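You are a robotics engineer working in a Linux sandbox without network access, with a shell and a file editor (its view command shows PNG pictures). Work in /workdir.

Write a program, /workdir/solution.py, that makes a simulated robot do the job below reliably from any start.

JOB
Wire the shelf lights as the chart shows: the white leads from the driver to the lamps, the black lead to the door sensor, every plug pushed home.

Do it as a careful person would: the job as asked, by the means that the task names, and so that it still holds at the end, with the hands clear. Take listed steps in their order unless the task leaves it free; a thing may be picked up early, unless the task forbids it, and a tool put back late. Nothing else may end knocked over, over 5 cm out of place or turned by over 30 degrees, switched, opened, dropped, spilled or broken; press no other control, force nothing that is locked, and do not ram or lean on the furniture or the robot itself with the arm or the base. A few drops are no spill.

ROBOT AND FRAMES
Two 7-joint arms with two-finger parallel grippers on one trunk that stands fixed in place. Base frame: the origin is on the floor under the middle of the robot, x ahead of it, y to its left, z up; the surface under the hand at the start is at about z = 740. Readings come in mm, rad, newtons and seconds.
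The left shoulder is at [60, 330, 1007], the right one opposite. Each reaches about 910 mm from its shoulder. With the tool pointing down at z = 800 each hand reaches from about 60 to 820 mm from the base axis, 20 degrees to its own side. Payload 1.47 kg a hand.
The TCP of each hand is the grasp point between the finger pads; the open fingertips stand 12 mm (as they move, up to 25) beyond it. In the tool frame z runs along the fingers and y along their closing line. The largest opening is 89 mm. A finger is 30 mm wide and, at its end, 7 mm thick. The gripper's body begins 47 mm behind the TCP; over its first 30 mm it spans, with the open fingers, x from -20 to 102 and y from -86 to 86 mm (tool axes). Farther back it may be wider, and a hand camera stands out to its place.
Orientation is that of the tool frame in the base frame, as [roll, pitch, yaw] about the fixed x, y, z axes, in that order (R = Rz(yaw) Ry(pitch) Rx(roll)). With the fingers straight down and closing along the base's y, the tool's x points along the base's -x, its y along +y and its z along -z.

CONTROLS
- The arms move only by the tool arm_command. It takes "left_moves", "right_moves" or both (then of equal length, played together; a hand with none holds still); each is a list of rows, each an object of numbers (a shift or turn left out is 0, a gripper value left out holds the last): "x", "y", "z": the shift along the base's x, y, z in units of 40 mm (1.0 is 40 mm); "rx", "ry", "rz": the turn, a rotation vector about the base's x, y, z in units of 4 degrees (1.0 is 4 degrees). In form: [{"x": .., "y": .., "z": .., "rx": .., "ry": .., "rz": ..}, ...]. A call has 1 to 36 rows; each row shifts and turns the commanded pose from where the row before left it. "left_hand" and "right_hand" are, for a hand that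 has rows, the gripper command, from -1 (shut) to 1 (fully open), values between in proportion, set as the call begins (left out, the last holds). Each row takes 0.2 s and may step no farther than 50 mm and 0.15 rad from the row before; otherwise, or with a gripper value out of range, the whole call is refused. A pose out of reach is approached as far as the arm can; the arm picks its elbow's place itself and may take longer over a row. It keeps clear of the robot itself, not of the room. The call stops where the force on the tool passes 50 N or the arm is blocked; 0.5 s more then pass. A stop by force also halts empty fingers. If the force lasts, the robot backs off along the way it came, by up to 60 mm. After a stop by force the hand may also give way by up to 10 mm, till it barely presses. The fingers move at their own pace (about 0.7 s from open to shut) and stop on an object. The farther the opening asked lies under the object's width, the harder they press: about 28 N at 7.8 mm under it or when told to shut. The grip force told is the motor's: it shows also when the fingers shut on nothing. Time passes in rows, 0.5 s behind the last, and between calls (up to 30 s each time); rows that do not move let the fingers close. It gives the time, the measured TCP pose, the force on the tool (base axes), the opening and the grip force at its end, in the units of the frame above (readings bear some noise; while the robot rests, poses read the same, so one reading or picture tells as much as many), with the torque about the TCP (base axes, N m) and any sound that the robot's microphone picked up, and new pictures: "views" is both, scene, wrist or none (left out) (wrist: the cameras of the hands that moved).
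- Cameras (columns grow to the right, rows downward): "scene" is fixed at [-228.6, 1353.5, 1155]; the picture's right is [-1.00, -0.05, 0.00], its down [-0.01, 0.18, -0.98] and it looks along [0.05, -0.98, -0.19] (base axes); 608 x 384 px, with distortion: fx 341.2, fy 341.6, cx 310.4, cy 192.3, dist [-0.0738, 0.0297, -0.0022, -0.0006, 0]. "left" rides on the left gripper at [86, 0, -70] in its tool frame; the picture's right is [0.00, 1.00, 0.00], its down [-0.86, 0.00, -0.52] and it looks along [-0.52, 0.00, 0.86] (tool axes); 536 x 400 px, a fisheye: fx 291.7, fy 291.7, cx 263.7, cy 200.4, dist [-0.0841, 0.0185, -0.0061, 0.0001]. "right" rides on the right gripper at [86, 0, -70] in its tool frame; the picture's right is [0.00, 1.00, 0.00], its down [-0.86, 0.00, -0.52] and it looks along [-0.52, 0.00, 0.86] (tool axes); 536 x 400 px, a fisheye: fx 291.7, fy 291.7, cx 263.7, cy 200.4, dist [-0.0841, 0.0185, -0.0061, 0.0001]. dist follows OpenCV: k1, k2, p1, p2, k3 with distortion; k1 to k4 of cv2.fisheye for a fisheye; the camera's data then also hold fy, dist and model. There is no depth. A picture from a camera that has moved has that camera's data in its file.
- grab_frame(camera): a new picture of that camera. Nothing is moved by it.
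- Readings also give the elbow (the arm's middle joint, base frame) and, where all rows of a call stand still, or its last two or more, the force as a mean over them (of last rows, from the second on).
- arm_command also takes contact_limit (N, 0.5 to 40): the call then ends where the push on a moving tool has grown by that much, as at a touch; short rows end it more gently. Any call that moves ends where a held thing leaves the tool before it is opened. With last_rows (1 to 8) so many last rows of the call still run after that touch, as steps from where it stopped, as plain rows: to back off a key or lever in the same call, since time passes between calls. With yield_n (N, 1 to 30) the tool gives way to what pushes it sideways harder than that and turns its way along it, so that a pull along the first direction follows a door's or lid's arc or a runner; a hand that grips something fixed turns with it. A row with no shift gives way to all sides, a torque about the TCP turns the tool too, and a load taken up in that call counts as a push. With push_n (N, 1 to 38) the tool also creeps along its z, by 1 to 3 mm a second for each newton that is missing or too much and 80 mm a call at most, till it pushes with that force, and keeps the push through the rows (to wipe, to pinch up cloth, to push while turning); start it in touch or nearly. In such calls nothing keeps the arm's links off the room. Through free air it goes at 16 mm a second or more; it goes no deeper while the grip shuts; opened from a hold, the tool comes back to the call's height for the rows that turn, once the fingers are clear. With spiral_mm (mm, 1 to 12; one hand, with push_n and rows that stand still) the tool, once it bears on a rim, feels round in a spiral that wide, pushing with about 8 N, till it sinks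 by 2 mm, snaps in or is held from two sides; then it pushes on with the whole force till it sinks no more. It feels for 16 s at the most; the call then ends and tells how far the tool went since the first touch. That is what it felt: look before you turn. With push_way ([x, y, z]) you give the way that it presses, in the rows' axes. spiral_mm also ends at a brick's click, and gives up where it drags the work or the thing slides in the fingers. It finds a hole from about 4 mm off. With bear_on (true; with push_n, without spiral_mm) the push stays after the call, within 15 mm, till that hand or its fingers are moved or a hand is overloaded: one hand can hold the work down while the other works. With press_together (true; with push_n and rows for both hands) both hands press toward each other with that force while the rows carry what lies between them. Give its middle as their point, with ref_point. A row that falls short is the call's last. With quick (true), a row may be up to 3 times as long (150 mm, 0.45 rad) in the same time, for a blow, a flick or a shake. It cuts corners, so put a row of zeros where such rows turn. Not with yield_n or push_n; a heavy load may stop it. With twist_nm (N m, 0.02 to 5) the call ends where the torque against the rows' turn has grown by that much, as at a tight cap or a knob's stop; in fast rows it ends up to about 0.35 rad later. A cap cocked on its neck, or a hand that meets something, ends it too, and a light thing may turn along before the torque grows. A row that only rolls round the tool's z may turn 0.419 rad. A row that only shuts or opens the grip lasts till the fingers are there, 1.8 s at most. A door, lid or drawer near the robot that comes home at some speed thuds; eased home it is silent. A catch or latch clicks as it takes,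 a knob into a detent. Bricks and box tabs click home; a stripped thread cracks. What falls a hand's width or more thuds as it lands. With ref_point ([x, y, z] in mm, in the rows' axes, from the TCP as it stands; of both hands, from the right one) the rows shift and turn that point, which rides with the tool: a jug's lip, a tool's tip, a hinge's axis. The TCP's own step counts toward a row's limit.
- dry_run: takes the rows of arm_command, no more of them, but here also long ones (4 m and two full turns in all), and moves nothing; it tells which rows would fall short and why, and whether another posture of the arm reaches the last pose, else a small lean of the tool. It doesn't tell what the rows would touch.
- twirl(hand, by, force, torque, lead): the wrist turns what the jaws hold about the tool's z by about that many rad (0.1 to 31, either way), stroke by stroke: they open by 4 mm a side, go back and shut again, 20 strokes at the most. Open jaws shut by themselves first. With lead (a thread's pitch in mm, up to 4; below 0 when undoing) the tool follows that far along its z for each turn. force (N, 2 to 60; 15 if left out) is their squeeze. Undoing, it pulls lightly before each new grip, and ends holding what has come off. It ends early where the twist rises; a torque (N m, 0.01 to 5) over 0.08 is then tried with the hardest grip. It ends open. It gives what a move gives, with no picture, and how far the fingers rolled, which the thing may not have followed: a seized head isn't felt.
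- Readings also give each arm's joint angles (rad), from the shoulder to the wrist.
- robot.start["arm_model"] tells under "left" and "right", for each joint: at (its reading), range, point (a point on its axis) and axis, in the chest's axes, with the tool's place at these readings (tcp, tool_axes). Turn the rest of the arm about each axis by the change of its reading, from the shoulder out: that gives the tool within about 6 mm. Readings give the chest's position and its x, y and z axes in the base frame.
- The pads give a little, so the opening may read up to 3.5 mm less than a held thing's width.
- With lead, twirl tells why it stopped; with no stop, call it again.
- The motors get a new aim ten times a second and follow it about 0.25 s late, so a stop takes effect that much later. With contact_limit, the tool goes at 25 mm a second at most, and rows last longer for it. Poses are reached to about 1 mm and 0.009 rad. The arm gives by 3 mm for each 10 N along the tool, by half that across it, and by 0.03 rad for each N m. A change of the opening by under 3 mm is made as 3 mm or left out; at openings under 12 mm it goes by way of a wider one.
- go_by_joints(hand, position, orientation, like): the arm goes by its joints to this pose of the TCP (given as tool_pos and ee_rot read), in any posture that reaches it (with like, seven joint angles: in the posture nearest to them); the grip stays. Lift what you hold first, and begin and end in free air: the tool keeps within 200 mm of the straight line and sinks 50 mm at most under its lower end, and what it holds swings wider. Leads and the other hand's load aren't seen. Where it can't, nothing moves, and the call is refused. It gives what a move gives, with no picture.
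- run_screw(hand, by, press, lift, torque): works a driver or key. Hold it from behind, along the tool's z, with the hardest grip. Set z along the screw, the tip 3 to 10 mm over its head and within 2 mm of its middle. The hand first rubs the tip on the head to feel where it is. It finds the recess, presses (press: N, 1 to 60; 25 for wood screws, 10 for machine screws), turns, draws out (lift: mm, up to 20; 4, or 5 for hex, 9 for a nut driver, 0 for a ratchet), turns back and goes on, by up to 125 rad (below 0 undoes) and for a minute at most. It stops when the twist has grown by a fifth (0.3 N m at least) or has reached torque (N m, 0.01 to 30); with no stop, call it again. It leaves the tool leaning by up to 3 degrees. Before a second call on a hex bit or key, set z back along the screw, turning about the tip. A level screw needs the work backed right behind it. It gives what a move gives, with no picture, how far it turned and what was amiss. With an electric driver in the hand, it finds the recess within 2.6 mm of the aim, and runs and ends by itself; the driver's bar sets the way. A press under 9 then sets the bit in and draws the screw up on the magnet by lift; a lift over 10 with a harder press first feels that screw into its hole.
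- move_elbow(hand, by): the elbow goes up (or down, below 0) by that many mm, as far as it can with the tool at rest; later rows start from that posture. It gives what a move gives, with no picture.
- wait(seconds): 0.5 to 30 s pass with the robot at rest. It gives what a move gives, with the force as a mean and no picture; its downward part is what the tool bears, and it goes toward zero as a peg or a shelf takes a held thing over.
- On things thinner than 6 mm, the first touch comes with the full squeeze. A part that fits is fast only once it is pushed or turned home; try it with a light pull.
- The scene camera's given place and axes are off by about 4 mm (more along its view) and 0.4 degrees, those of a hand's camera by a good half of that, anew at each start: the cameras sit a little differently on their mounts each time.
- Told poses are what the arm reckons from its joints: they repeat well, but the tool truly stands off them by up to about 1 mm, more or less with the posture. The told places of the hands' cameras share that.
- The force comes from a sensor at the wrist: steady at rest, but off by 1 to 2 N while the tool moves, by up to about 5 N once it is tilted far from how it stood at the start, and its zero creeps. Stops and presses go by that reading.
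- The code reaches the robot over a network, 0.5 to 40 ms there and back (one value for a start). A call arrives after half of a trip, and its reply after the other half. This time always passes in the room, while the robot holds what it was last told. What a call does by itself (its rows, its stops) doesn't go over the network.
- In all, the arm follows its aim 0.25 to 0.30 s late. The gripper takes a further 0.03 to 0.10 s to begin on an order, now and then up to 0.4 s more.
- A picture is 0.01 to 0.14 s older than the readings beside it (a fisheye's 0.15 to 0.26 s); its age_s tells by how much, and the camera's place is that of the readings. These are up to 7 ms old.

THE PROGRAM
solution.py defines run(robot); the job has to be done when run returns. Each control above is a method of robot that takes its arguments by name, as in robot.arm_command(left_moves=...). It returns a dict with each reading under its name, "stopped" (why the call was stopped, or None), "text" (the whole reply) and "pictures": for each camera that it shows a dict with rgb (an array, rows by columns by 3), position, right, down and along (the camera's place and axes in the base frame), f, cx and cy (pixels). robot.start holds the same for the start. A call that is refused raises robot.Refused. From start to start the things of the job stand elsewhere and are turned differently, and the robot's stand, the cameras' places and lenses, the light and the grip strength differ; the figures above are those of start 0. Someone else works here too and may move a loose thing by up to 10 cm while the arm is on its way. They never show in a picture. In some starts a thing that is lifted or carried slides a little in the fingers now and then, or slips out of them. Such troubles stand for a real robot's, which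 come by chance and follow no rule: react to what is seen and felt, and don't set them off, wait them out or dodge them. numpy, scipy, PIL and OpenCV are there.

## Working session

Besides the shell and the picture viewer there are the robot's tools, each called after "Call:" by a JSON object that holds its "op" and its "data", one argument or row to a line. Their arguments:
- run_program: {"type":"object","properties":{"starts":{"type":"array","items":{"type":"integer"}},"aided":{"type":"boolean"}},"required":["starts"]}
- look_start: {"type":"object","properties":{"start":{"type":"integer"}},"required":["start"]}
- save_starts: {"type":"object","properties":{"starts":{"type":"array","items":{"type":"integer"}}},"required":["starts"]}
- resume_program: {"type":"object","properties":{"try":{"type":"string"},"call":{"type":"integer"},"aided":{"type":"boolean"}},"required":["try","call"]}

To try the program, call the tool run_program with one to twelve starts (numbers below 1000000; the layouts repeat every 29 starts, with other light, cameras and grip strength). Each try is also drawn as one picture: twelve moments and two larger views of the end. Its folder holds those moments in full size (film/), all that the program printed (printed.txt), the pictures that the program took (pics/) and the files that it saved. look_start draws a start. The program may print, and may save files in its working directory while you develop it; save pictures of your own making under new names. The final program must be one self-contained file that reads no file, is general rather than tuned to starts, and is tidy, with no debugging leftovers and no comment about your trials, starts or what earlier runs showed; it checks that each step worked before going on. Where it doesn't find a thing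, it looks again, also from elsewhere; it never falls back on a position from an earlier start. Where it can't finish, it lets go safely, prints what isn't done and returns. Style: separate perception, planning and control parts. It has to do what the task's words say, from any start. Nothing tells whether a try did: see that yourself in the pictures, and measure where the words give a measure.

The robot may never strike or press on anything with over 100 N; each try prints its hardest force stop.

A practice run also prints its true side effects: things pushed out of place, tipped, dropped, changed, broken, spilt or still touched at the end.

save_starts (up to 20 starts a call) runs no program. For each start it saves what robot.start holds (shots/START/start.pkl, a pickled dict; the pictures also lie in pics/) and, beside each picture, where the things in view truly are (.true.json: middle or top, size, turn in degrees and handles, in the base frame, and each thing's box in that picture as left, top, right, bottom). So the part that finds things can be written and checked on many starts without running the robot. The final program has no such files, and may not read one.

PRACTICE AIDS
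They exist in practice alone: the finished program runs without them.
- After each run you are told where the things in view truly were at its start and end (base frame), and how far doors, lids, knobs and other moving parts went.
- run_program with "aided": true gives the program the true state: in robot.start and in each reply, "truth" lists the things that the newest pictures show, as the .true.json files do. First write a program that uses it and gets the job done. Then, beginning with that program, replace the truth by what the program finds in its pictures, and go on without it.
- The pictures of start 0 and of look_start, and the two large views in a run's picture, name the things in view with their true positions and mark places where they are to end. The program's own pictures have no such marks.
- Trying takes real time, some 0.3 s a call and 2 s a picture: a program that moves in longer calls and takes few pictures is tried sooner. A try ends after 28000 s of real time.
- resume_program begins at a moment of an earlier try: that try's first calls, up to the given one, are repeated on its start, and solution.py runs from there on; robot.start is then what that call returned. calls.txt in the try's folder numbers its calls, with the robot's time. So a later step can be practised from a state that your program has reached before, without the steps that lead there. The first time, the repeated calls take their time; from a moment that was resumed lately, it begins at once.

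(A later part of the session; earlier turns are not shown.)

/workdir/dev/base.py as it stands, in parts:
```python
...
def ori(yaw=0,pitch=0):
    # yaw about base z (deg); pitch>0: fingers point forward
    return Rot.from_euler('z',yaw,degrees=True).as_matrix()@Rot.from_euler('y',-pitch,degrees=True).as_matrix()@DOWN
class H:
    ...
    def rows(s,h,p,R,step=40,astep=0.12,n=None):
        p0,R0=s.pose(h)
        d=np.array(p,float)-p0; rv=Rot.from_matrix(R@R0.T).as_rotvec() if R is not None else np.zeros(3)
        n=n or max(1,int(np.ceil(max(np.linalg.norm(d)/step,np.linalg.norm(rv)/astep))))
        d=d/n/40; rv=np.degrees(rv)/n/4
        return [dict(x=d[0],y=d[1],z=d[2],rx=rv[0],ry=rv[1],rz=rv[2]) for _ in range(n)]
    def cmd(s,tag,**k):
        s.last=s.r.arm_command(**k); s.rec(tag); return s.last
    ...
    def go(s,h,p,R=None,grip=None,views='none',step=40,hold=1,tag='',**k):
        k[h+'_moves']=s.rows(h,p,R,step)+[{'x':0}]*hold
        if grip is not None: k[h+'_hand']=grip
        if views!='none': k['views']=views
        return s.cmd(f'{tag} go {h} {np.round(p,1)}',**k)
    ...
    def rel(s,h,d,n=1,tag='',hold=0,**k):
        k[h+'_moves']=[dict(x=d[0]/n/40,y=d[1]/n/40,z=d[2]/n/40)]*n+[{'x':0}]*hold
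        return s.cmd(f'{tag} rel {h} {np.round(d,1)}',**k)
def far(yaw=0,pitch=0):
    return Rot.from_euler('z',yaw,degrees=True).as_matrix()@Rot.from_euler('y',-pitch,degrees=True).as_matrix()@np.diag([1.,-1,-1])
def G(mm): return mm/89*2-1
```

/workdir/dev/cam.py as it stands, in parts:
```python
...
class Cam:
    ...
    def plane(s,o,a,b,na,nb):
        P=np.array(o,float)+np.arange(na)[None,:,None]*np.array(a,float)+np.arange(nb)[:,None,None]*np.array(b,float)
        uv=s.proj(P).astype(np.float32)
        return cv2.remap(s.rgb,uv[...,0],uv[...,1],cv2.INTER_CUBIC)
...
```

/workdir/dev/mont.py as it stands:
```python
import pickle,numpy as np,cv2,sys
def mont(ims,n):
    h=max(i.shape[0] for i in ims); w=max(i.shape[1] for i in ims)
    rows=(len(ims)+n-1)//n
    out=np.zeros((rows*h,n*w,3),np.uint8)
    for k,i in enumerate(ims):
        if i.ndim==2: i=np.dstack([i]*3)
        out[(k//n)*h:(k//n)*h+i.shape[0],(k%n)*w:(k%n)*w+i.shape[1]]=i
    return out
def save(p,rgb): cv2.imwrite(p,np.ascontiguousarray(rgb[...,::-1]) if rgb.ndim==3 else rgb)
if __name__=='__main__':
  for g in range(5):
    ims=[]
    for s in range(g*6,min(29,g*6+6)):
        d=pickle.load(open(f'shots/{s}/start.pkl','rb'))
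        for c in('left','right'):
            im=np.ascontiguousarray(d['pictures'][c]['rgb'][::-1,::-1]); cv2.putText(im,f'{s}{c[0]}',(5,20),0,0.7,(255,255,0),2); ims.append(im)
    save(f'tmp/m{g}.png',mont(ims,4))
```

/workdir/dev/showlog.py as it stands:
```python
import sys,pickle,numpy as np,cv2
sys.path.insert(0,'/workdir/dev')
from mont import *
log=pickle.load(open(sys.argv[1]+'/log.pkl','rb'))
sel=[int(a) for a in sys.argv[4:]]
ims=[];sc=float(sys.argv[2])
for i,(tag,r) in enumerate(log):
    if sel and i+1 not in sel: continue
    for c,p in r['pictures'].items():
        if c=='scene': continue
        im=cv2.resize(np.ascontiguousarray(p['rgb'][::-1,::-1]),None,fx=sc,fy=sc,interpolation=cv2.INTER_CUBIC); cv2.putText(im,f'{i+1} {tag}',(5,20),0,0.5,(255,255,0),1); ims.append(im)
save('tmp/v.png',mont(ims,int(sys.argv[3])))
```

View /workdir/tmp/v.png

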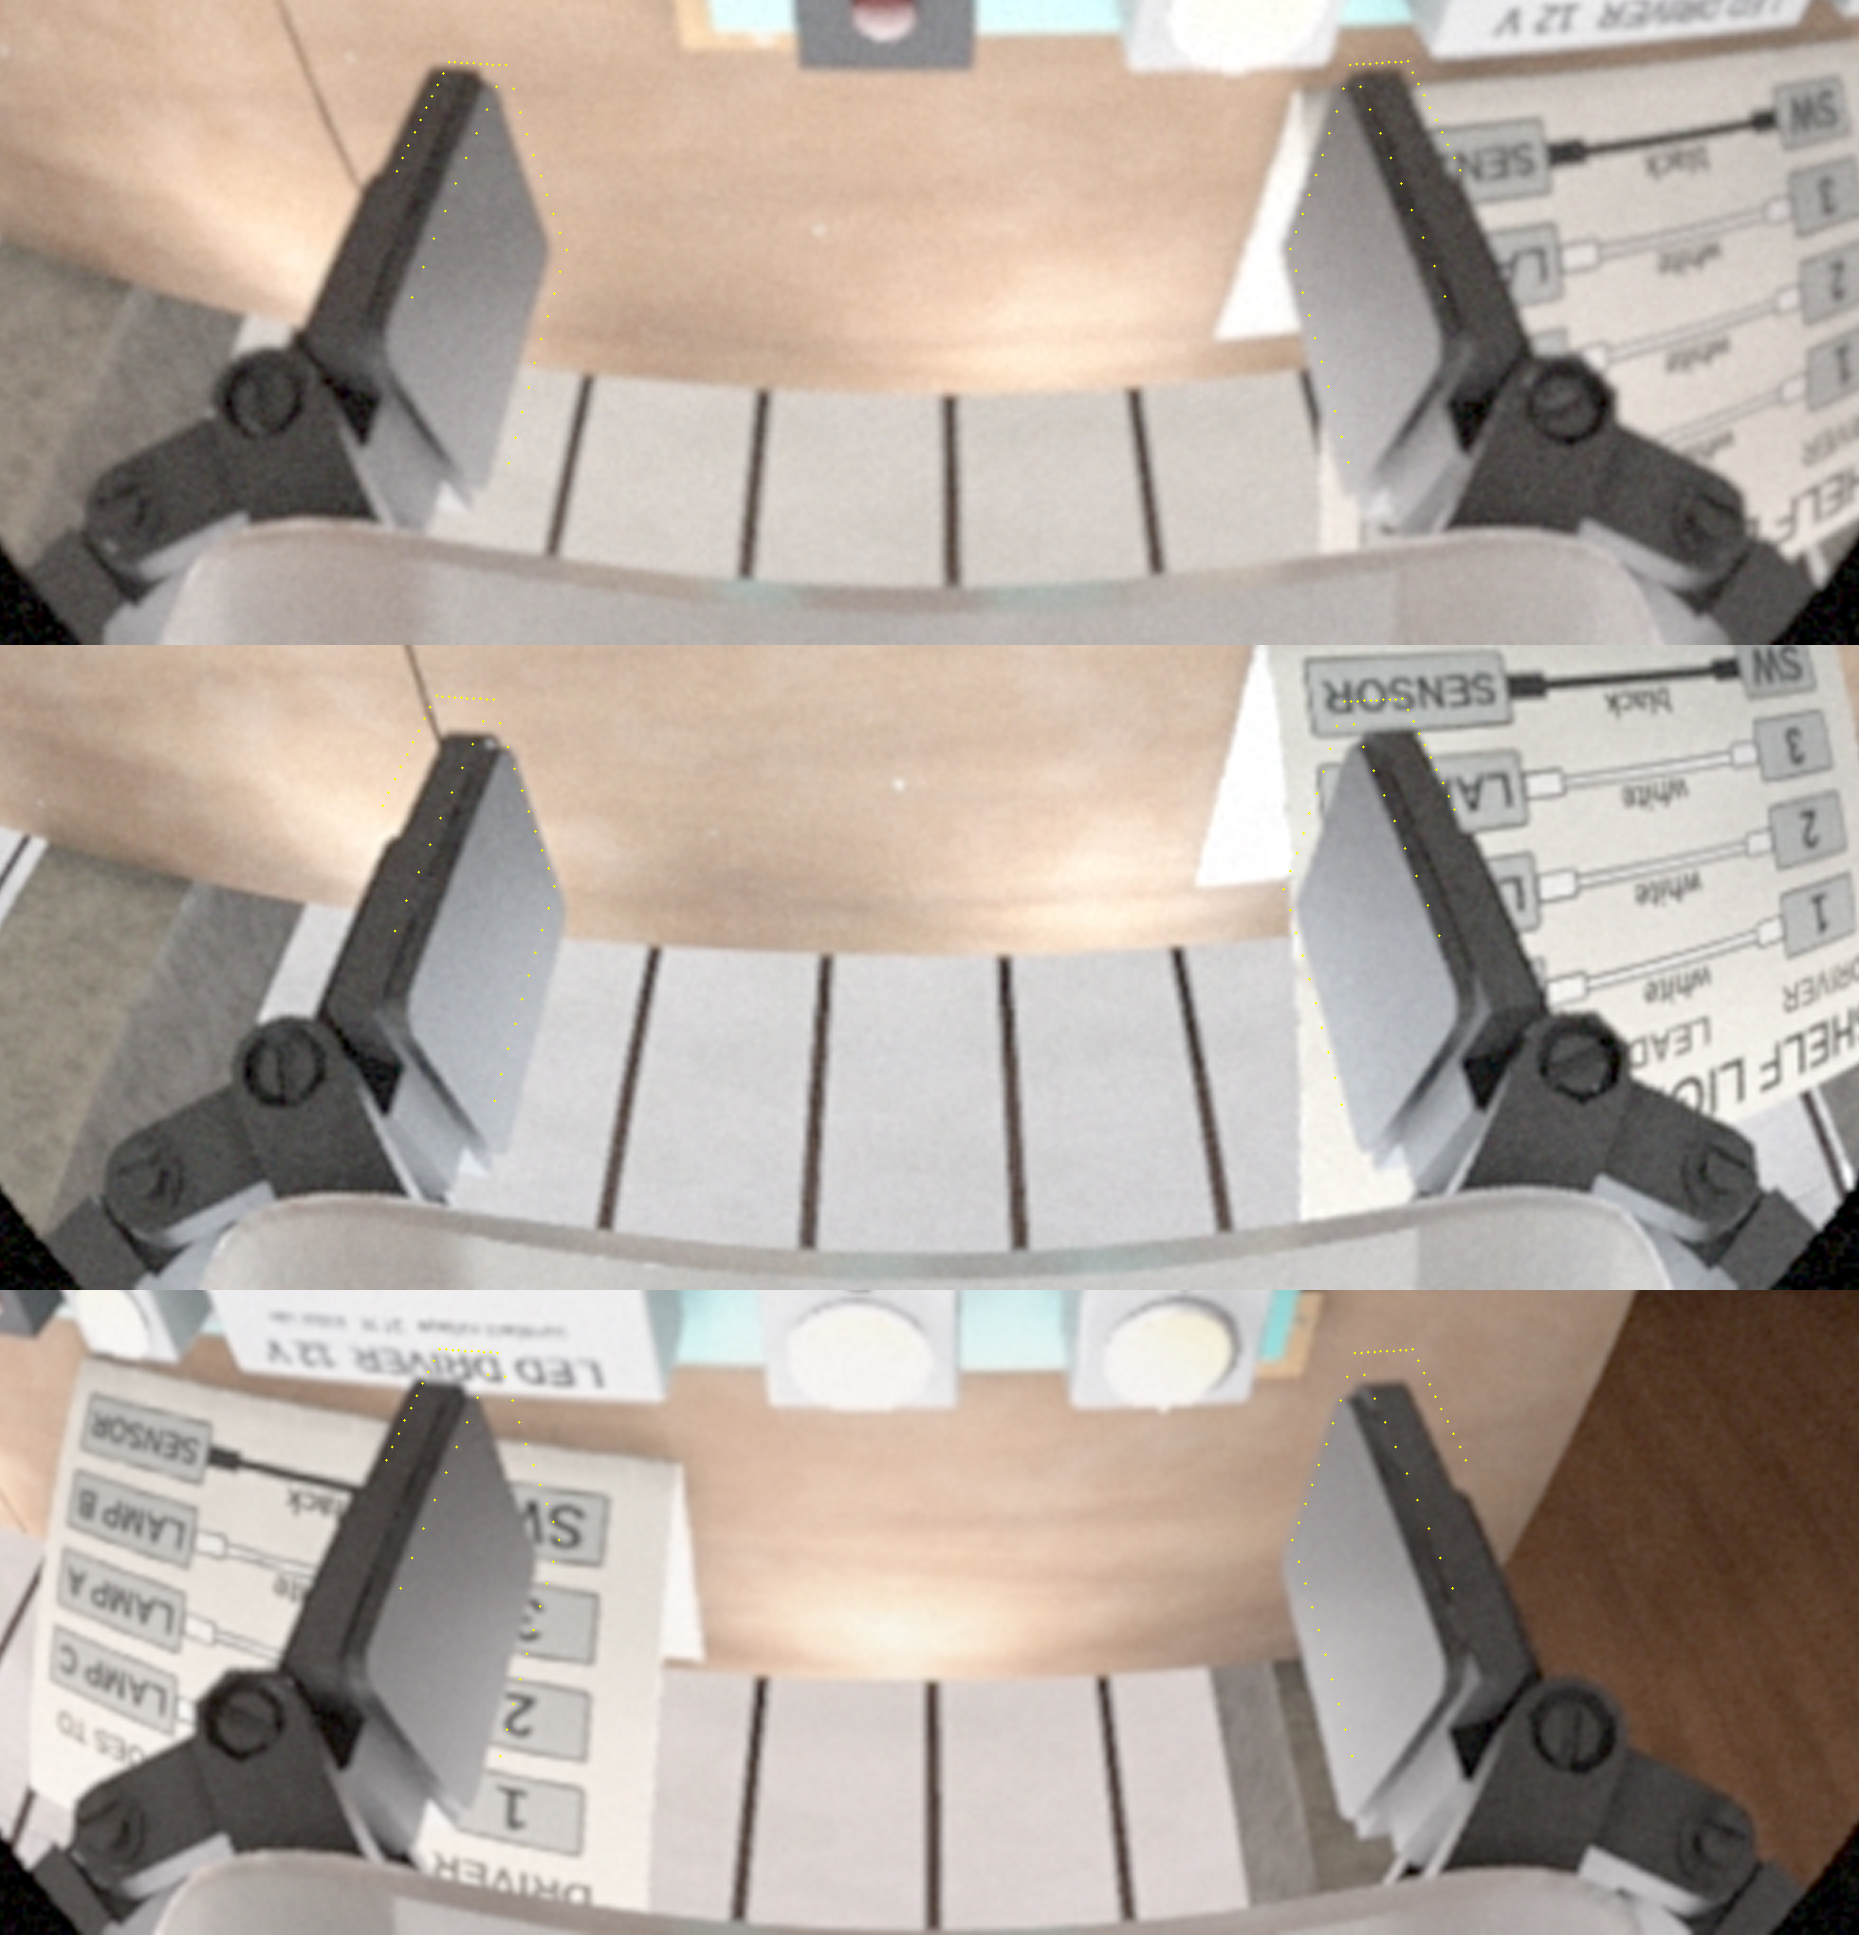

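```bash
cd /workdir; cat > dev/t4.py <<'E'
import sys,pickle; sys.path.insert(0,'dev')
from cam import *; from mont import *
from scipy.spatial.transform import Rotation as Rot
for run in ('004','005','006'):
  for t,d in pickle.load(open(f'runs/{run}_start0/log.pkl','rb')):
    for h,pic in d['pictures'].items():
        if h=='scene': continue
        c=Cam(pic); p=np.array(d[h+'_tool_pos']); R=Rot.from_euler('xyz',d[h+'_ee_rot']).as_matrix()
        print(run,h,((c.c-p)@R).round(2), (c.R@R).round(4)[[0,2]].tolist(),pic['age_s'])
E
python3 dev/t4.py
```

```text
004 left [ 85.8   -1.11 -69.7 ] [[0.0011, 1.0, 0.0013], [-0.5168, -0.0005, 0.8561]] 0.169
004 left [ 85.63  -0.71 -69.42] [[-0.0006, 1.0, 0.0005], [-0.5163, -0.0008, 0.8564]] 0.165
004 left [ 85.72  -0.31 -69.59] [[-0.0009, 1.0, 0.0011], [-0.5162, -0.0013, 0.8565]] 0.183
004 left [ 85.65  -0.79 -69.33] [[0.0007, 1.0, 0.0007], [-0.517, -0.0003, 0.856]] 0.159
004 left [ 85.5   -0.63 -69.5 ] [[0.0005, 1.0, 0.0003], [-0.5162, 0.0, 0.8565]] 0.179
004 left [ 86.01  -0.72 -69.47] [[0.0005, 1.0, 0.0001], [-0.5169, 0.0002, 0.8561]] 0.166
004 left [ 86.32  -0.77 -69.33] [[0.001, 1.0, 0.0006], [-0.5165, -0.0, 0.8563]] 0.174
004 left [ 85.84  -0.78 -69.63] [[0.0002, 1.0, 0.0016], [-0.5162, -0.0012, 0.8565]] 0.184
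004 left [ 85.84  -0.74 -69.73] [[0.0006, 1.0, 0.0013], [-0.5163, -0.0008, 0.8564]] 0.17
004 left [ 85.46  -0.63 -69.47] [[-0.0002, 1.0, 0.0011], [-0.516, -0.001, 0.8566]] 0.188
004 right [ 8.638e+01 -4.000e-02 -7.090e+01] [[0.0001, 1.0, 0.0021], [-0.5161, -0.0018, 0.8565]] 0.228
004 right [ 86.3   -0.13 -70.6 ] [[-0.0003, 1.0, 0.0017], [-0.516, -0.0016, 0.8566]] 0.224
004 right [ 86.57  -0.21 -70.61] [[0.0011, 1.0, 0.0009], [-0.5162, -0.0002, 0.8565]] 0.234
004 right [ 86.7   -0.32 -70.5 ] [[-0.0002, 1.0, 0.0007], [-0.5158, -0.0007, 0.8567]] 0.22
005 left [ 85.43   0.79 -69.55] [[0.0007, 1.0, -0.0012], [-0.5183, 0.0014, 0.8552]] 0.17
005 left [ 85.2    0.31 -69.7 ] [[0.0007, 1.0, -0.0001], [-0.5176, 0.0004, 0.8556]] 0.178
005 left [ 85.78   0.76 -69.56] [[-0.0007, 1.0, -0.0011], [-0.5178, 0.0006, 0.8555]] 0.163
005 left [ 85.54   0.25 -69.53] [[0.0009, 1.0, -0.0015], [-0.5182, 0.0017, 0.8553]] 0.178
005 left [ 85.95   0.48 -69.43] [[0.0003, 1.0, -0.0014], [-0.5188, 0.0013, 0.8549]] 0.177
005 left [ 85.84   0.82 -69.33] [[-0.0001, 1.0, -0.0016], [-0.5187, 0.0013, 0.855]] 0.167
005 left [ 85.64   0.52 -69.23] [[-0.0001, 1.0, -0.0022], [-0.5188, 0.0018, 0.8549]] 0.186
005 left [ 85.5    0.99 -69.5 ] [[-0.0013, 1.0, -0.0012], [-0.5175, 0.0004, 0.8557]] 0.178
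005 left [ 85.78   0.6  -69.6 ] [[-0.0011, 1.0, -0.0016], [-0.5175, 0.0008, 0.8557]] 0.165
005 left [ 85.74   0.54 -69.6 ] [[-0.0005, 1.0, 0.0001], [-0.5174, -0.0004, 0.8557]] 0.176
005 left [ 85.88   0.72 -69.7 ] [[-0.0008, 1.0, -0.0], [-0.5178, -0.0004, 0.8555]] 0.175
006 left [ 85.66   0.59 -69.6 ] [[-0.0009, 1.0, -0.0009], [-0.5174, 0.0002, 0.8557]] 0.186
006 left [ 85.64   0.42 -69.6 ] [[-0.0006, 1.0, -0.0018], [-0.5174, 0.0012, 0.8557]] 0.182
006 left [ 85.69   0.43 -69.3 ] [[-0.0009, 1.0, -0.0014], [-0.5186, 0.0008, 0.855]] 0.159
006 right [ 85.8    0.77 -70.83] [[-0.0002, 1.0, -0.0006], [-0.5148, 0.0004, 0.8573]] 0.227
006 left [ 85.42   0.42 -69.64] [[-0.0004, 1.0, -0.0004], [-0.5171, 0.0001, 0.8559]] 0.162
006 right [ 85.89   0.73 -70.86] [[-0.0, 1.0, -0.0007], [-0.5149, 0.0006, 0.8573]] 0.226
006 right [ 85.8    0.77 -70.83] [[0.0001, 1.0, -0.0001], [-0.515, 0.0001, 0.8572]] 0.231
006 left [ 85.43   0.63 -69.4 ] [[0.0008, 1.0, -0.001], [-0.5175, 0.0013, 0.8557]] 0.167
```

```bash
cd /workdir; cat > dev/t5.py <<'E'
import sys,pickle; sys.path.insert(0,'dev')
from cam import *; from mont import *
def find_strip(views):
    pts=[]
    xs=np.arange(300,760,2.); ys=np.arange(-800,700,2.)
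    votes=np.zeros((len(xs),len(ys)),bool)
    for v in views:
        im=v.plane([xs[0],ys[0],740],[0,2,0],[2,0,0],len(ys),len(xs)).astype(np.float32)
        im=cv2.GaussianBlur(im,(0,0),1)
        m=(np.minimum(im[...,1],im[...,2])-im[...,0])>0.15*im[...,1]+5
        votes|=m
    votes=cv2.morphologyEx(votes.astype(np.uint8),cv2.MORPH_OPEN,np.ones((3,7),np.uint8))>0
    has=votes.any(0); y=ys[has]; x=xs[votes.argmax(0)[has]]
    best=max(((np.sum(abs(x-s*y-o)<4),s,o) for s in np.arange(-.4,.4,.005) for o in [np.median(x-s*y)]))
    inl=abs(x-best[1]*y-best[2])<4
    s,o=np.polyfit(y[inl],x[inl],1)
    near=abs(x-s*y-o)<25
    return s,o,y[near].min(),y[near].max(),inl.sum()*2,votes
if __name__=='__main__':
  ims=[]
  for s in range(29):
    d=pickle.load(open(f'shots/{s}/start.pkl','rb'))
    r=find_strip([Cam(d['pictures'][h]) for h in('left','right')])
    c=(r[2]+r[3])/2
    print(s,'yaw %.1f x %.0f yc %.0f len %.0f inl %d'%(-np.degrees(np.arctan(r[0])),r[1]+r[0]*c,c,r[3]-r[2],r[4]))
    ims.append(r[5].astype(np.uint8)*255)
  save('tmp/v.png',mont(ims[:12],2))
E
python3 dev/t5.py
```

```text
0 yaw -0.0 x 501 yc -99 len 770 inl 622
1 yaw -0.4 x 551 yc 4 len 812 inl 738
2 yaw -0.1 x 498 yc -102 len 792 inl 738
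3 yaw -0.1 x 499 yc 54 len 804 inl 474
4 yaw -0.0 x 501 yc -47 len 798 inl 744
5 yaw -0.1 x 549 yc -52 len 788 inl 728
6 yaw 0.3 x 499 yc -7 len 790 inl 738
7 yaw -0.1 x 544 yc 55 len 790 inl 726
8 yaw -0.2 x 552 yc -90 len 784 inl 760
9 yaw 0.1 x 498 yc -43 len 798 inl 740
10 yaw 0.2 x 602 yc 0 len 808 inl 730
11 yaw -0.4 x 501 yc -52 len 796 inl 744
12 yaw -0.1 x 500 yc -146 len 764 inl 728
13 yaw -0.0 x 501 yc -50 len 792 inl 740
14 yaw -0.2 x 500 yc -49 len 802 inl 752
15 yaw 0.3 x 499 yc -159 len 798 inl 760
16 yaw -0.1 x 494 yc -145 len 770 inl 720
17 yaw 0.1 x 550 yc 51 len 794 inl 730
18 yaw -0.2 x 548 yc -52 len 788 inl 724
19 yaw 0.3 x 549 yc 51 len 814 inl 738
20 yaw 0.3 x 552 yc -107 len 782 inl 744
21 yaw -0.1 x 550 yc -5 len 794 inl 722
22 yaw 0.1 x 546 yc -51 len 782 inl 736
23 yaw -0.4 x 498 yc 7 len 806 inl 748
24 yaw -0.1 x 550 yc -89 len 790 inl 726
25 yaw 0.3 x 499 yc -52 len 788 inl 738
26 yaw -0.4 x 549 yc -47 len 802 inl 740
27 yaw -0.2 x 501 yc -57 len 774 inl 718
28 yaw 0.0 x 598 yc -149 len 798 inl 708
```

```bash
cd /workdir; cat >> dev/base.py <<'E'
def both(h,goals,tag='',step=45,**k):
    n=max(len(h.rows(s,p,R,step,0.14)) for s,(p,R) in goals.items())
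    for s,(p,R) in goals.items(): k[s+'_moves']=h.rows(s,p,R,n=n)+[{'x':0}]
    return h.cmd(tag,**k)
def tcp_for(cam,R): return np.array(cam,float)-R@np.array([86,0,-70.])
E
cat > dev/ex5.py <<'E'
import time
def run(robot):
    t0=time.time()
    h=H(robot)
    s,o,a,b,_,_=find_strip([Cam(robot.start['pictures'][k]) for k in('left','right')])
    yc=(a+b)/2; fx=o+s*yc
    R=ori(0,25)
    both(h,{'left':(tcp_for([fx-40,yc+140,1080],R),R),'right':(tcp_for([fx-40,yc-140,1080],R),R)},'chart',views='wrist')
    R=ori(0,28)
    both(h,{'left':(tcp_for([fx-130,yc+250,895],R),R),'right':(tcp_for([fx-130,yc-20,895],R),R)},'s1',views='wrist')
    both(h,{'left':(tcp_for([fx-130,yc+30,895],R),R),'right':(tcp_for([fx-130,yc-250,895],R),R)},'s2',views='wrist')
    R=ori(0,0)
    both(h,{'left':([fx-180,yc+200,1000],R),'right':([fx-180,yc-200,1000],R)},'up')
    k={}
    for s,ax in(('left',1),('right',-1)):
        sg=-np.sign(h.last[s+'_joint angles'][6])*ax
        k[s+'_moves']=[dict(rz=sg*180/8/4)]*8
    h.cmd('turn',**k)
    R=far(0,15)
    both(h,{'left':(tcp_for([fx-170,yc+190,1070],R),R),'right':(tcp_for([fx-170,yc-200,1070],R),R)},'over',views='wrist')
    both(h,{'left':(tcp_for([fx-170,yc+300,1000],R),R),'right':(tcp_for([fx-170,yc-90,1000],R),R)},'over',views='wrist')
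    both(h,{'left':(tcp_for([fx-170,yc+100,1000],R),R),'right':(tcp_for([fx-170,yc-290,1000],R),R)},'over',views='wrist')
    h.go('left',[fx-40,yc+190,830],far(),grip=G(30))
    h.rel('left',[0,0,-70],n=20,contact_limit=2,views='wrist',tag='clear')
    h.rel('left',[0,0,70],n=2)
    print(t0,time.time()-t0)
E
(cat dev/base.py dev/cam.py; sed -n '/^def find_strip/,/^    return/p' dev/t5.py; cat dev/ex5.py) > solution.py
```

```text
(no output)
```

Call:
{"op": "run_program", "data": {
  "starts": [3,28,12,19]
}}

```text
start 3: the program ran to its end; ended at 24 s after 11 calls; force stops 0; side effects: none; picture: runs/008_start3/film.png
truly, at the start (base frame, mm): white lead middle [326.0, -20.0, 743.0]; white lead plug middle [442.0, 49.0, 746.0], turned -86.0 degrees; white lead plug middle [451.0, -71.0, 746.0], turned -86.0 degrees; white lead middle [280.0, 331.0, 743.0]; white lead plug middle [396.0, 399.0, 746.0], turned -86.0 degrees; white lead plug middle [404.0, 279.0, 746.0], turned -86.0 degrees; white lead middle [294.0, 109.0, 743.0]; white lead plug middle [377.0, 215.0, 746.0], turned -64.0 degrees; white lead plug middle [429.0, 107.0, 746.0], turned -64.0 degrees; black lead middle [272.0, -234.0, 743.0]; black lead plug middle [405.0, -203.0, 746.0], turned -103.0 degrees; black lead plug middle [379.0, -320.0, 746.0], turned -103.0 degrees; wiring chart middle [717.0, -8.0, 873.0], turned -88.0 degrees
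truly, at the end (base frame, mm): white lead middle [326.0, -20.0, 743.0]; white lead plug middle [442.0, 49.0, 746.0], turned -86.0 degrees; white lead plug middle [451.0, -71.0, 746.0], turned -86.0 degrees; white lead middle [280.0, 331.0, 743.0]; white lead plug middle [396.0, 399.0, 746.0], turned -86.0 degrees; white lead middle [294.0, 109.0, 743.0]; white lead plug middle [377.0, 215.0, 746.0], turned -64.0 degrees; white lead plug middle [429.0, 107.0, 746.0], turned -64.0 degrees; black lead middle [272.0, -234.0, 743.0]; black lead plug middle [405.0, -203.0, 746.0], turned -103.0 degrees; black lead plug middle [379.0, -320.0, 746.0], turned -103.0 degrees; wiring chart middle [717.0, -8.0, 873.0], turned -88.0 degrees
1798280374.058727 38.85402154922485

start 28: the program ran to its end; ended at 24 s after 11 calls; force stops 0; side effects: none; picture: runs/008_start28/film.png
truly, at the start (base frame, mm): white lead middle [389.0, -327.0, 743.0]; white lead plug middle [490.0, -226.0, 746.0], turned -67.0 degrees; white lead plug middle [517.0, -352.0, 746.0], turned -71.0 degrees; white lead middle [354.0, 196.0, 743.0]; white lead plug middle [487.0, 176.0, 746.0], turned -125.0 degrees; white lead plug middle [418.0, 77.0, 746.0], turned -125.0 degrees; white lead middle [379.0, -94.0, 743.0]; white lead plug middle [497.0, -28.0, 746.0], turned -87.0 degrees; white lead plug middle [503.0, -148.0, 746.0], turned -87.0 degrees; black lead middle [394.0, -461.0, 743.0]; black lead plug middle [519.0, -417.0, 746.0], turned -95.0 degrees; black lead plug middle [514.0, -528.0, 746.0], turned -95.0 degrees
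truly, at the end (base frame, mm): white lead middle [389.0, -327.0, 743.0]; white lead plug middle [490.0, -226.0, 746.0], turned -67.0 degrees; white lead plug middle [517.0, -352.0, 746.0], turned -71.0 degrees; white lead middle [354.0, 196.0, 743.0]; white lead plug middle [487.0, 176.0, 746.0], turned -125.0 degrees; white lead plug middle [418.0, 77.0, 746.0], turned -125.0 degrees; white lead middle [379.0, -94.0, 743.0]; white lead plug middle [497.0, -28.0, 746.0], turned -87.0 degrees; white lead plug middle [503.0, -148.0, 746.0], turned -87.0 degrees; black lead middle [394.0, -461.0, 743.0]; black lead plug middle [519.0, -417.0, 746.0], turned -95.0 degrees; black lead plug middle [514.0, -528.0, 746.0], turned -95.0 degrees; wiring chart middle [850.0, -59.0, 873.0], turned -92.0 degrees
1798280375.5873418 36.810964584350586

start 12: the program ran to its end; ended at 22 s after 11 calls; force stops 0; side effects: none; picture: runs/008_start12/film.png
truly, at the start (base frame, mm): white lead middle [309.0, -174.0, 743.0]; white lead plug middle [442.0, -158.0, 746.0], turned -110.0 degrees; white lead plug middle [402.0, -271.0, 746.0], turned -110.0 degrees; white lead middle [267.0, 14.0, 744.0]; white lead plug middle [375.0, 89.0, 746.0], turned -82.0 degrees; white lead plug middle [398.0, -33.0, 746.0], turned -87.0 degrees; white lead middle [324.0, 6.0, 743.0]; white lead plug middle [452.0, 36.0, 746.0], turned -102.0 degrees; white lead plug middle [429.0, -82.0, 746.0], turned -103.0 degrees; black lead middle [278.0, -470.0, 743.0]; black lead plug middle [407.0, -424.0, 746.0], turned -96.0 degrees; black lead plug middle [394.0, -543.0, 746.0], turned -96.0 degrees; wiring chart middle [761.0, -144.0, 873.0], turned -87.0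 degrees
truly, at the end (base frame, mm): white lead middle [309.0, -174.0, 743.0]; white lead plug middle [442.0, -158.0, 746.0], turned -110.0 degrees; white lead plug middle [402.0, -271.0, 746.0], turned -110.0 degrees; white lead middle [267.0, 14.0, 744.0]; white lead plug middle [398.0, -33.0, 746.0], turned -87.0 degrees; white lead middle [324.0, 6.0, 743.0]; white lead plug middle [429.0, -82.0, 747.0], turned -103.0 degrees; black lead middle [278.0, -470.0, 743.0]; black lead plug middle [407.0, -424.0, 746.0], turned -96.0 degrees; black lead plug middle [394.0, -543.0, 746.0], turned -96.0 degrees; wiring chart middle [761.0, -144.0, 873.0], turned -87.0 degrees
1798280376.5237098 36.518320083618164

start 19: the program ran to its end; ended at 24 s after 11 calls; force stops 0; side effects: none; picture: runs/008_start19/film.png
truly, at the start (base frame, mm): white lead middle [317.0, 9.0, 743.0]; white lead plug middle [451.0, 18.0, 746.0], turned -113.0 degrees; white lead plug middle [405.0, -93.0, 746.0], turned -113.0 degrees; white lead middle [361.0, 252.0, 743.0]; white lead plug middle [436.0, 364.0, 746.0], turned -60.0 degrees; white lead plug middle [495.0, 259.0, 746.0], turned -60.0 degrees; white lead middle [341.0, 161.0, 744.0]; white lead plug middle [463.0, 216.0, 747.0], turned -91.0 degrees; white lead plug middle [462.0, 96.0, 746.0], turned -94.0 degrees; black lead middle [338.0, -217.0, 743.0]; black lead plug middle [472.0, -195.0, 746.0], turned -107.0 degrees; black lead plug middle [438.0, -310.0, 746.0], turned -107.0 degrees
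truly, at the end (base frame, mm): white lead middle [317.0, 9.0, 743.0]; white lead plug middle [451.0, 18.0, 746.0], turned -113.0 degrees; white lead plug middle [405.0, -93.0, 746.0], turned -113.0 degrees; white lead middle [361.0, 252.0, 743.0]; white lead plug middle [436.0, 364.0, 746.0], turned -60.0 degrees; white lead plug middle [495.0, 259.0, 746.0], turned -60.0 degrees; white lead middle [341.0, 161.0, 744.0]; white lead plug middle [463.0, 216.0, 747.0], turned -91.0 degrees; white lead plug middle [462.0, 96.0, 746.0], turned -94.0 degrees; black lead middle [338.0, -217.0, 743.0]; black lead plug middle [472.0, -195.0, 746.0], turned -107.0 degrees; black lead plug middle [438.0, -310.0, 746.0], turned -107.0 degrees; wiring chart middle [797.0, 131.0, 873.0], turned -94.0 degrees
1798280375.1805317 36.57497596740723
```

```bash
cd /workdir; ls runs; for R in $(ls -d runs/* | tail -4); do echo $R; python3 - <<E
import pickle
for t,r in pickle.load(open('$R/log.pkl','rb')):
    print(t,r['clock'],r['left_tool_pos'],r['left_ee_rot'],r['left_joint angles'],'|',r['right_tool_pos'],r['right_ee_rot'],r['right_joint angles'],(r['stopped'] or '')[:100],[k for k in r if 'short' in k])
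E
done
```

```text
002_start1
004_start0
005_start0
006_start0
007_start0
008_start12
008_start19
008_start28
008_start3
runs/008_start12
chart 2.2 [567.1, -6.4, 1053.0] [-3.14, 0.436, -3.138] [0.48, 0.182, 0.206, 1.702, -0.38, 0.946, -2.286] | [567.5, -285.9, 1053.0] [-3.142, 0.435, 3.138] [-1.068, -0.44, 1.026, 2.147, 0.511, 0.836, 2.871]  []
s1 4.2 [478.9, 104.3, 873.7] [-3.14, 0.489, 3.14] [0.375, -0.019, 0.126, 2.496, -0.791, 0.318, -1.927] | [479.4, -166.4, 873.4] [-3.138, 0.49, -3.136] [-0.948, -0.627, 1.506, 2.569, 1.077, 0.368, 2.84]  []
s2 6.3 [479.0, -116.0, 873.9] [-3.141, 0.489, 3.14] [0.648, 0.428, 0.291, 1.871, -0.819, 0.705, -1.649] | [478.7, -396.1, 873.8] [3.14, 0.491, 3.14] [-1.011, -0.297, 0.965, 2.679, 1.094, 0.278, 2.122]  []
up 8.2 [320.5, 53.4, 1000.2] [3.137, 0.005, 3.14] [0.461, -0.34, 0.318, 2.271, 0.105, 1.197, -2.421] | [319.9, -345.8, 1000.1] [3.14, 0.003, 3.137] [-0.927, -0.99, 0.6, 2.553, 0.497, 1.496, 2.539]  []
turn 10.4 [320.5, 54.3, 999.8] [3.136, 0.003, 0.005] [-0.017, -0.445, 0.712, 2.265, 0.309, 1.239, 0.546] | [320.4, -346.0, 1000.0] [3.141, -0.003, 0.001] [-0.077, -0.773, 0.012, 2.587, 0.009, 1.326, -0.073]  []
over 11.5 [264.7, 43.1, 980.4] [-3.135, -0.267, -0.009] [0.14, -0.773, 0.805, 2.519, 0.38, 1.052, 0.66] | [265.2, -345.8, 979.3] [-3.141, -0.257, 0.0] [-0.101, -1.344, -0.005, 2.922, 0.023, 1.307, -0.105]  []
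over 12.9 [266.2, 154.8, 909.8] [3.136, -0.26, 0.003] [0.258, -0.995, 0.62, 2.927, 0.438, 0.935, 0.454] | [264.6, -236.1, 910.5] [3.138, -0.265, 0.0] [0.188, -1.279, 0.415, 3.072, 0.34, 1.086, 0.243]  []
over 14.7 [264.5, -46.9, 910.8] [3.14, -0.258, 0.002] [-0.162, -0.482, 1.279, 2.391, 0.323, 0.801, 0.899] | [264.8, -436.1, 910.5] [-3.136, -0.26, -0.005] [-0.375, -1.178, -0.264, 3.061, -0.134, 1.019, -0.445]  []
 go left [460.2  44.  830. ] 16.6 [460.5, 44.7, 829.1] [-3.14, 0.002, 0.002] [-1.587, -0.466, 2.152, 2.108, 0.529, 0.84, 0.246] | [265.5, -436.3, 909.9] [-3.138, -0.26, -0.005] [-0.375, -1.175, -0.262, 3.061, -0.136, 1.016, -0.443]  []
clear rel left [  0   0 -70] 20.7 [460.3, 45.5, 774.3] [-3.14, 0.002, 0.002] [-1.688, -0.576, 2.283, 2.121, 0.658, 0.737, 0.162] | [265.3, -436.3, 909.8] [-3.138, -0.26, -0.005] [-0.375, -1.175, -0.262, 3.061, -0.136, 1.018, -0.443] stopped in row 18 (left hand): the force on the tool changed by as much as was asked; the commanded  []
 rel left [ 0  0 70] 21.6 [460.1, 44.7, 844.2] [3.141, 0.0, 0.0] [-1.546, -0.44, 2.105, 2.103, 0.503, 0.867, 0.264] | [265.4, -436.3, 909.9] [-3.138, -0.26, -0.005] [-0.375, -1.175, -0.262, 3.06, -0.134, 1.018, -0.443]  []
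runs/008_start19
chart 2.1 [616.1, 191.4, 1052.8] [3.14, 0.437, 3.142] [2.004, -0.456, -1.501, 1.885, -0.778, 0.984, -2.379] | [616.1, -89.0, 1052.4] [-3.138, 0.438, -3.141] [0.579, 0.141, -0.12, 1.77, -0.236, 0.85, -2.555]  []
s1 4.2 [526.8, 300.8, 873.4] [-3.138, 0.488, -3.14] [1.491, -0.471, -1.506, 2.508, -1.276, 0.424, -2.133] | [527.0, 30.7, 873.3] [-3.141, 0.489, -3.138] [0.801, 0.321, -0.093, 2.04, -0.641, 0.485, -1.899]  []
s2 6.3 [527.7, 81.1, 873.1] [3.135, 0.487, 3.138] [2.464, -0.435, -1.876, 2.243, -1.239, 0.668, -1.684] | [527.8, -199.0, 873.8] [3.14, 0.49, 3.138] [0.492, 0.0, -0.255, 2.515, -0.646, 0.185, -2.292]  []
up 8.4 [368.5, 250.9, 1000.0] [-3.136, 0.004, -3.14] [1.429, -0.953, -0.843, 2.396, -0.656, 1.506, -2.243] | [368.1, -148.9, 999.9] [3.14, -0.002, -3.138] [0.766, -0.41, -0.204, 2.337, -0.084, 1.21, -2.538]  []
turn 10.5 [369.0, 250.9, 999.3] [-3.138, 0.003, 0.007] [0.693, -0.581, -0.363, 2.438, -0.208, 1.264, 0.457] | [369.4, -149.1, 1000.2] [-3.138, 0.0, -0.007] [0.236, -0.414, 0.253, 2.335, 0.11, 1.21, 0.435]  []
over 11.7 [313.3, 241.7, 980.6] [-3.14, -0.264, -0.007] [0.63, -1.002, -0.171, 2.805, -0.305, 1.117, 0.618] | [313.5, -149.3, 979.5] [3.135, -0.262, 0.003] [0.319, -0.794, 0.36, 2.691, 0.12, 0.997, 0.546]  []
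over 13.0 [313.1, 350.2, 910.1] [3.14, -0.258, 0.002] [0.37, -1.141, -0.515, 3.007, -0.578, 1.014, 0.339] | [313.3, -38.8, 910.9] [-3.14, -0.264, 0.002] [0.239, -0.407, 0.702, 2.588, 0.077, 0.709, 0.864]  []
over 15.6 [314.6, 152.2, 911.1] [3.142, -0.264, -0.002] [0.766, -0.66, -0.068, 2.843, -0.304, 0.778, 0.904] | [313.7, -238.8, 909.4] [-3.14, -0.264, 0.003] [0.248, -0.935, 0.19, 2.993, 0.08, 0.829, 0.332]  []
 go left [508.6 241.  830. ] 18.3 [507.3, 240.0, 829.5] [-3.141, 0.002, 0.0] [0.651, 0.183, -0.456, 2.272, 0.124, 0.709, 0.108] | [313.7, -238.7, 909.4] [-3.14, -0.264, 0.003] [0.248, -0.935, 0.19, 2.993, 0.08, 0.829, 0.332]  []
clear rel left [  0   0 -70] 22.1 [507.0, 239.8, 778.9] [-3.141, 0.002, 0.0] [0.658, 0.316, -0.449, 2.288, 0.246, 0.583, 0.021] | [313.6, -238.8, 909.4] [-3.14, -0.266, 0.003] [0.248, -0.935, 0.19, 2.993, 0.08, 0.829, 0.332] stopped in row 16 (left hand): the force on the tool changed by as much as was asked; the commanded  []
 rel left [ 0  0 70] 23.8 [508.4, 239.5, 848.5] [3.141, 0.002, 0.0] [0.695, 0.147, -0.501, 2.253, 0.103, 0.764, 0.124] | [313.6, -238.7, 909.4] [-3.14, -0.266, 0.003] [0.248, -0.935, 0.19, 2.993, 0.08, 0.829, 0.332]  []
runs/008_start28
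chart 2.2 [665.5, -9.4, 1053.0] [-3.138, 0.437, -3.14] [0.454, 0.49, 0.175, 1.276, -0.372, 1.037, -2.412] | [664.8, -289.5, 1053.3] [-3.136, 0.435, -3.14] [2.018, -0.469, -1.71, 1.772, -0.696, 0.941, -2.634]  []
s1 4.2 [575.9, 101.3, 873.0] [-3.141, 0.483, -3.138] [0.372, 0.23, 0.056, 2.196, -0.665, 0.337, -2.126] | [576.1, -168.9, 873.0] [-3.142, 0.49, 3.138] [2.351, -0.37, -2.025, 2.248, -1.152, 0.476, -1.93]  []
s2 6.3 [576.5, -119.2, 873.6] [3.136, 0.49, 3.135] [0.686, 0.616, 0.133, 1.58, -0.679, 0.702, -1.894] | [576.7, -399.2, 874.3] [3.133, 0.492, -3.14] [1.639, -0.435, -1.859, 2.356, -0.981, 0.293, -2.594]  []
up 8.3 [417.3, 51.2, 1000.6] [-3.14, 0.005, 3.14] [0.365, -0.082, 0.29, 2.033, 0.023, 1.182, -2.499] | [417.3, -349.1, 999.7] [-3.14, 0.002, -3.142] [1.04, -0.686, -0.869, 2.309, -0.522, 1.353, -2.719]  []
turn 10.4 [417.6, 51.4, 1000.9] [-3.14, 0.005, 0.007] [0.258, -0.077, 0.391, 2.021, 0.035, 1.196, 0.642] | [417.3, -348.7, 999.5] [-3.14, 0.0, -0.007] [0.38, -0.435, -0.374, 2.337, -0.162, 1.215, 0.103]  []
over 11.6 [362.8, 41.2, 979.4] [-3.14, -0.262, -0.007] [0.365, -0.342, 0.447, 2.379, -0.052, 0.89, 0.826] | [363.1, -349.5, 980.2] [3.141, -0.264, 0.002] [0.274, -0.873, -0.304, 2.745, -0.29, 0.997, 0.169]  []
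over 13.1 [362.1, 150.8, 910.7] [3.14, -0.265, 0.002] [0.339, -0.508, 0.272, 2.747, -0.024, 0.661, 0.611] | [362.5, -238.6, 910.0] [3.141, -0.262, 0.004] [0.419, -0.67, -0.091, 2.866, -0.22, 0.709, 0.487]  []
over 15.6 [363.4, -48.3, 909.9] [-3.141, -0.26, 0.002] [0.319, 0.033, 0.653, 2.232, -0.34, 0.763, 1.204] | [362.5, -438.5, 909.8] [3.141, -0.262, 0.004] [0.138, -0.735, -0.574, 2.834, -0.422, 0.744, -0.077]  []
 go left [557.6  41.  830. ] 18.4 [556.9, 39.9, 830.3] [3.141, 0.0, -0.005] [0.133, 0.552, 0.461, 1.759, -0.302, 0.901, 0.719] | [362.5, -438.5, 909.9] [3.141, -0.262, 0.002] [0.138, -0.735, -0.574, 2.834, -0.422, 0.744, -0.077]  []
clear rel left [  0   0 -70] 23.0 [557.1, 39.8, 765.0] [3.141, 0.0, -0.005] [0.171, 0.667, 0.405, 1.778, -0.358, 0.77, 0.754] | [362.5, -438.5, 909.9] [3.141, -0.262, 0.002] [0.138, -0.735, -0.574, 2.834, -0.422, 0.744, -0.077] stopped in row 20 (left hand): the force on the tool changed by as much as was asked; the commanded  []
 rel left [ 0  0 70] 24.1 [557.1, 39.5, 834.9] [3.141, -0.002, -0.005] [0.145, 0.543, 0.449, 1.756, -0.288, 0.908, 0.71] | [362.5, -438.6, 909.9] [3.141, -0.262, 0.002] [0.138, -0.735, -0.574, 2.834, -0.422, 0.744, -0.077]  []
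runs/008_start3
chart 1.7 [565.5, 194.3, 1052.8] [3.138, 0.436, -3.14] [1.555, -0.374, -1.107, 2.073, -0.654, 0.915, -2.405] | [566.4, -86.3, 1053.2] [-3.138, 0.431, -3.136] [0.506, 0.0, 0.009, 1.929, -0.278, 0.852, -2.487]  []
s1 3.9 [477.2, 303.8, 873.4] [-3.135, 0.488, -3.14] [1.121, -0.475, -1.196, 2.679, -1.262, 0.38, -2.147] | [477.1, 34.2, 873.4] [3.14, 0.494, 3.14] [0.695, 0.229, 0.094, 2.154, -0.78, 0.527, -1.717]  []
s2 6.7 [477.9, 85.1, 873.2] [3.141, 0.489, 3.138] [1.55, 0.019, -1.002, 2.459, -0.766, 0.337, -1.906] | [477.2, -196.3, 873.5] [-3.142, 0.487, 3.141] [0.424, -0.143, -0.161, 2.66, -0.768, 0.206, -2.161]  []
up 9.6 [318.2, 253.4, 1000.2] [3.136, 0.0, 3.138] [1.258, -1.007, -0.667, 2.524, -0.553, 1.524, -2.253] | [318.8, -145.7, 1000.3] [-3.138, 0.0, 3.14] [0.782, -0.55, -0.133, 2.445, -0.075, 1.246, -2.447]  []
turn 11.8 [318.3, 253.1, 1000.4] [3.141, 0.003, 0.005] [0.435, -0.737, -0.113, 2.56, -0.077, 1.319, 0.375] | [319.1, -146.0, 999.9] [3.14, 0.0, -0.007] [0.12, -0.6, 0.407, 2.44, 0.234, 1.271, 0.4]  []
over 13.0 [263.6, 244.5, 979.4] [-3.14, -0.267, -0.007] [0.459, -1.236, 0.052, 2.894, -0.079, 1.246, 0.492] | [263.8, -145.9, 980.2] [-3.14, -0.263, 0.0] [0.271, -1.019, 0.499, 2.749, 0.302, 1.136, 0.499]  []
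over 14.4 [263.3, 353.6, 909.8] [3.14, -0.262, 0.004] [0.14, -1.47, -0.332, 3.128, -0.367, 1.222, 0.147] | [262.3, -36.0, 909.8] [-3.141, -0.257, 0.007] [0.166, -0.628, 0.906, 2.641, 0.374, 0.806, 0.75]  []
over 16.2 [263.4, 154.3, 910.5] [3.142, -0.255, -0.002] [0.618, -0.874, 0.243, 2.943, 0.007, 0.878, 0.787] | [264.8, -235.6, 910.0] [-3.141, -0.265, -0.003] [0.264, -1.253, 0.339, 3.077, 0.246, 1.061, 0.321]  []
 go left [458.6 244.  830. ] 18.2 [459.1, 244.0, 830.2] [3.138, -0.002, 0.002] [0.356, 0.023, -0.145, 2.454, 0.01, 0.661, 0.204] | [264.8, -235.6, 910.5] [3.138, -0.265, -0.003] [0.262, -1.253, 0.34, 3.075, 0.246, 1.063, 0.323]  []
clear rel left [  0   0 -70] 22.9 [458.9, 243.5, 764.5] [3.138, -0.002, 0.002] [0.346, 0.202, -0.126, 2.48, 0.063, 0.457, 0.168] | [264.7, -235.5, 910.5] [3.138, -0.265, -0.003] [0.262, -1.253, 0.34, 3.075, 0.246, 1.063, 0.323] stopped in row 20 (left hand): the force on the tool changed by as much as was asked; the commanded  []
 rel left [ 0  0 70] 23.9 [458.4, 244.0, 834.6] [3.138, -0.005, 0.002] [0.351, 0.009, -0.138, 2.456, 0.007, 0.67, 0.206] | [264.6, -235.4, 910.5] [3.138, -0.265, -0.003] [0.262, -1.253, 0.34, 3.075, 0.246, 1.063, 0.323]  []
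```

```bash
cd /workdir; python3 dev/showlog.py runs/008_start19 1 4
```

```text
(no output)
```

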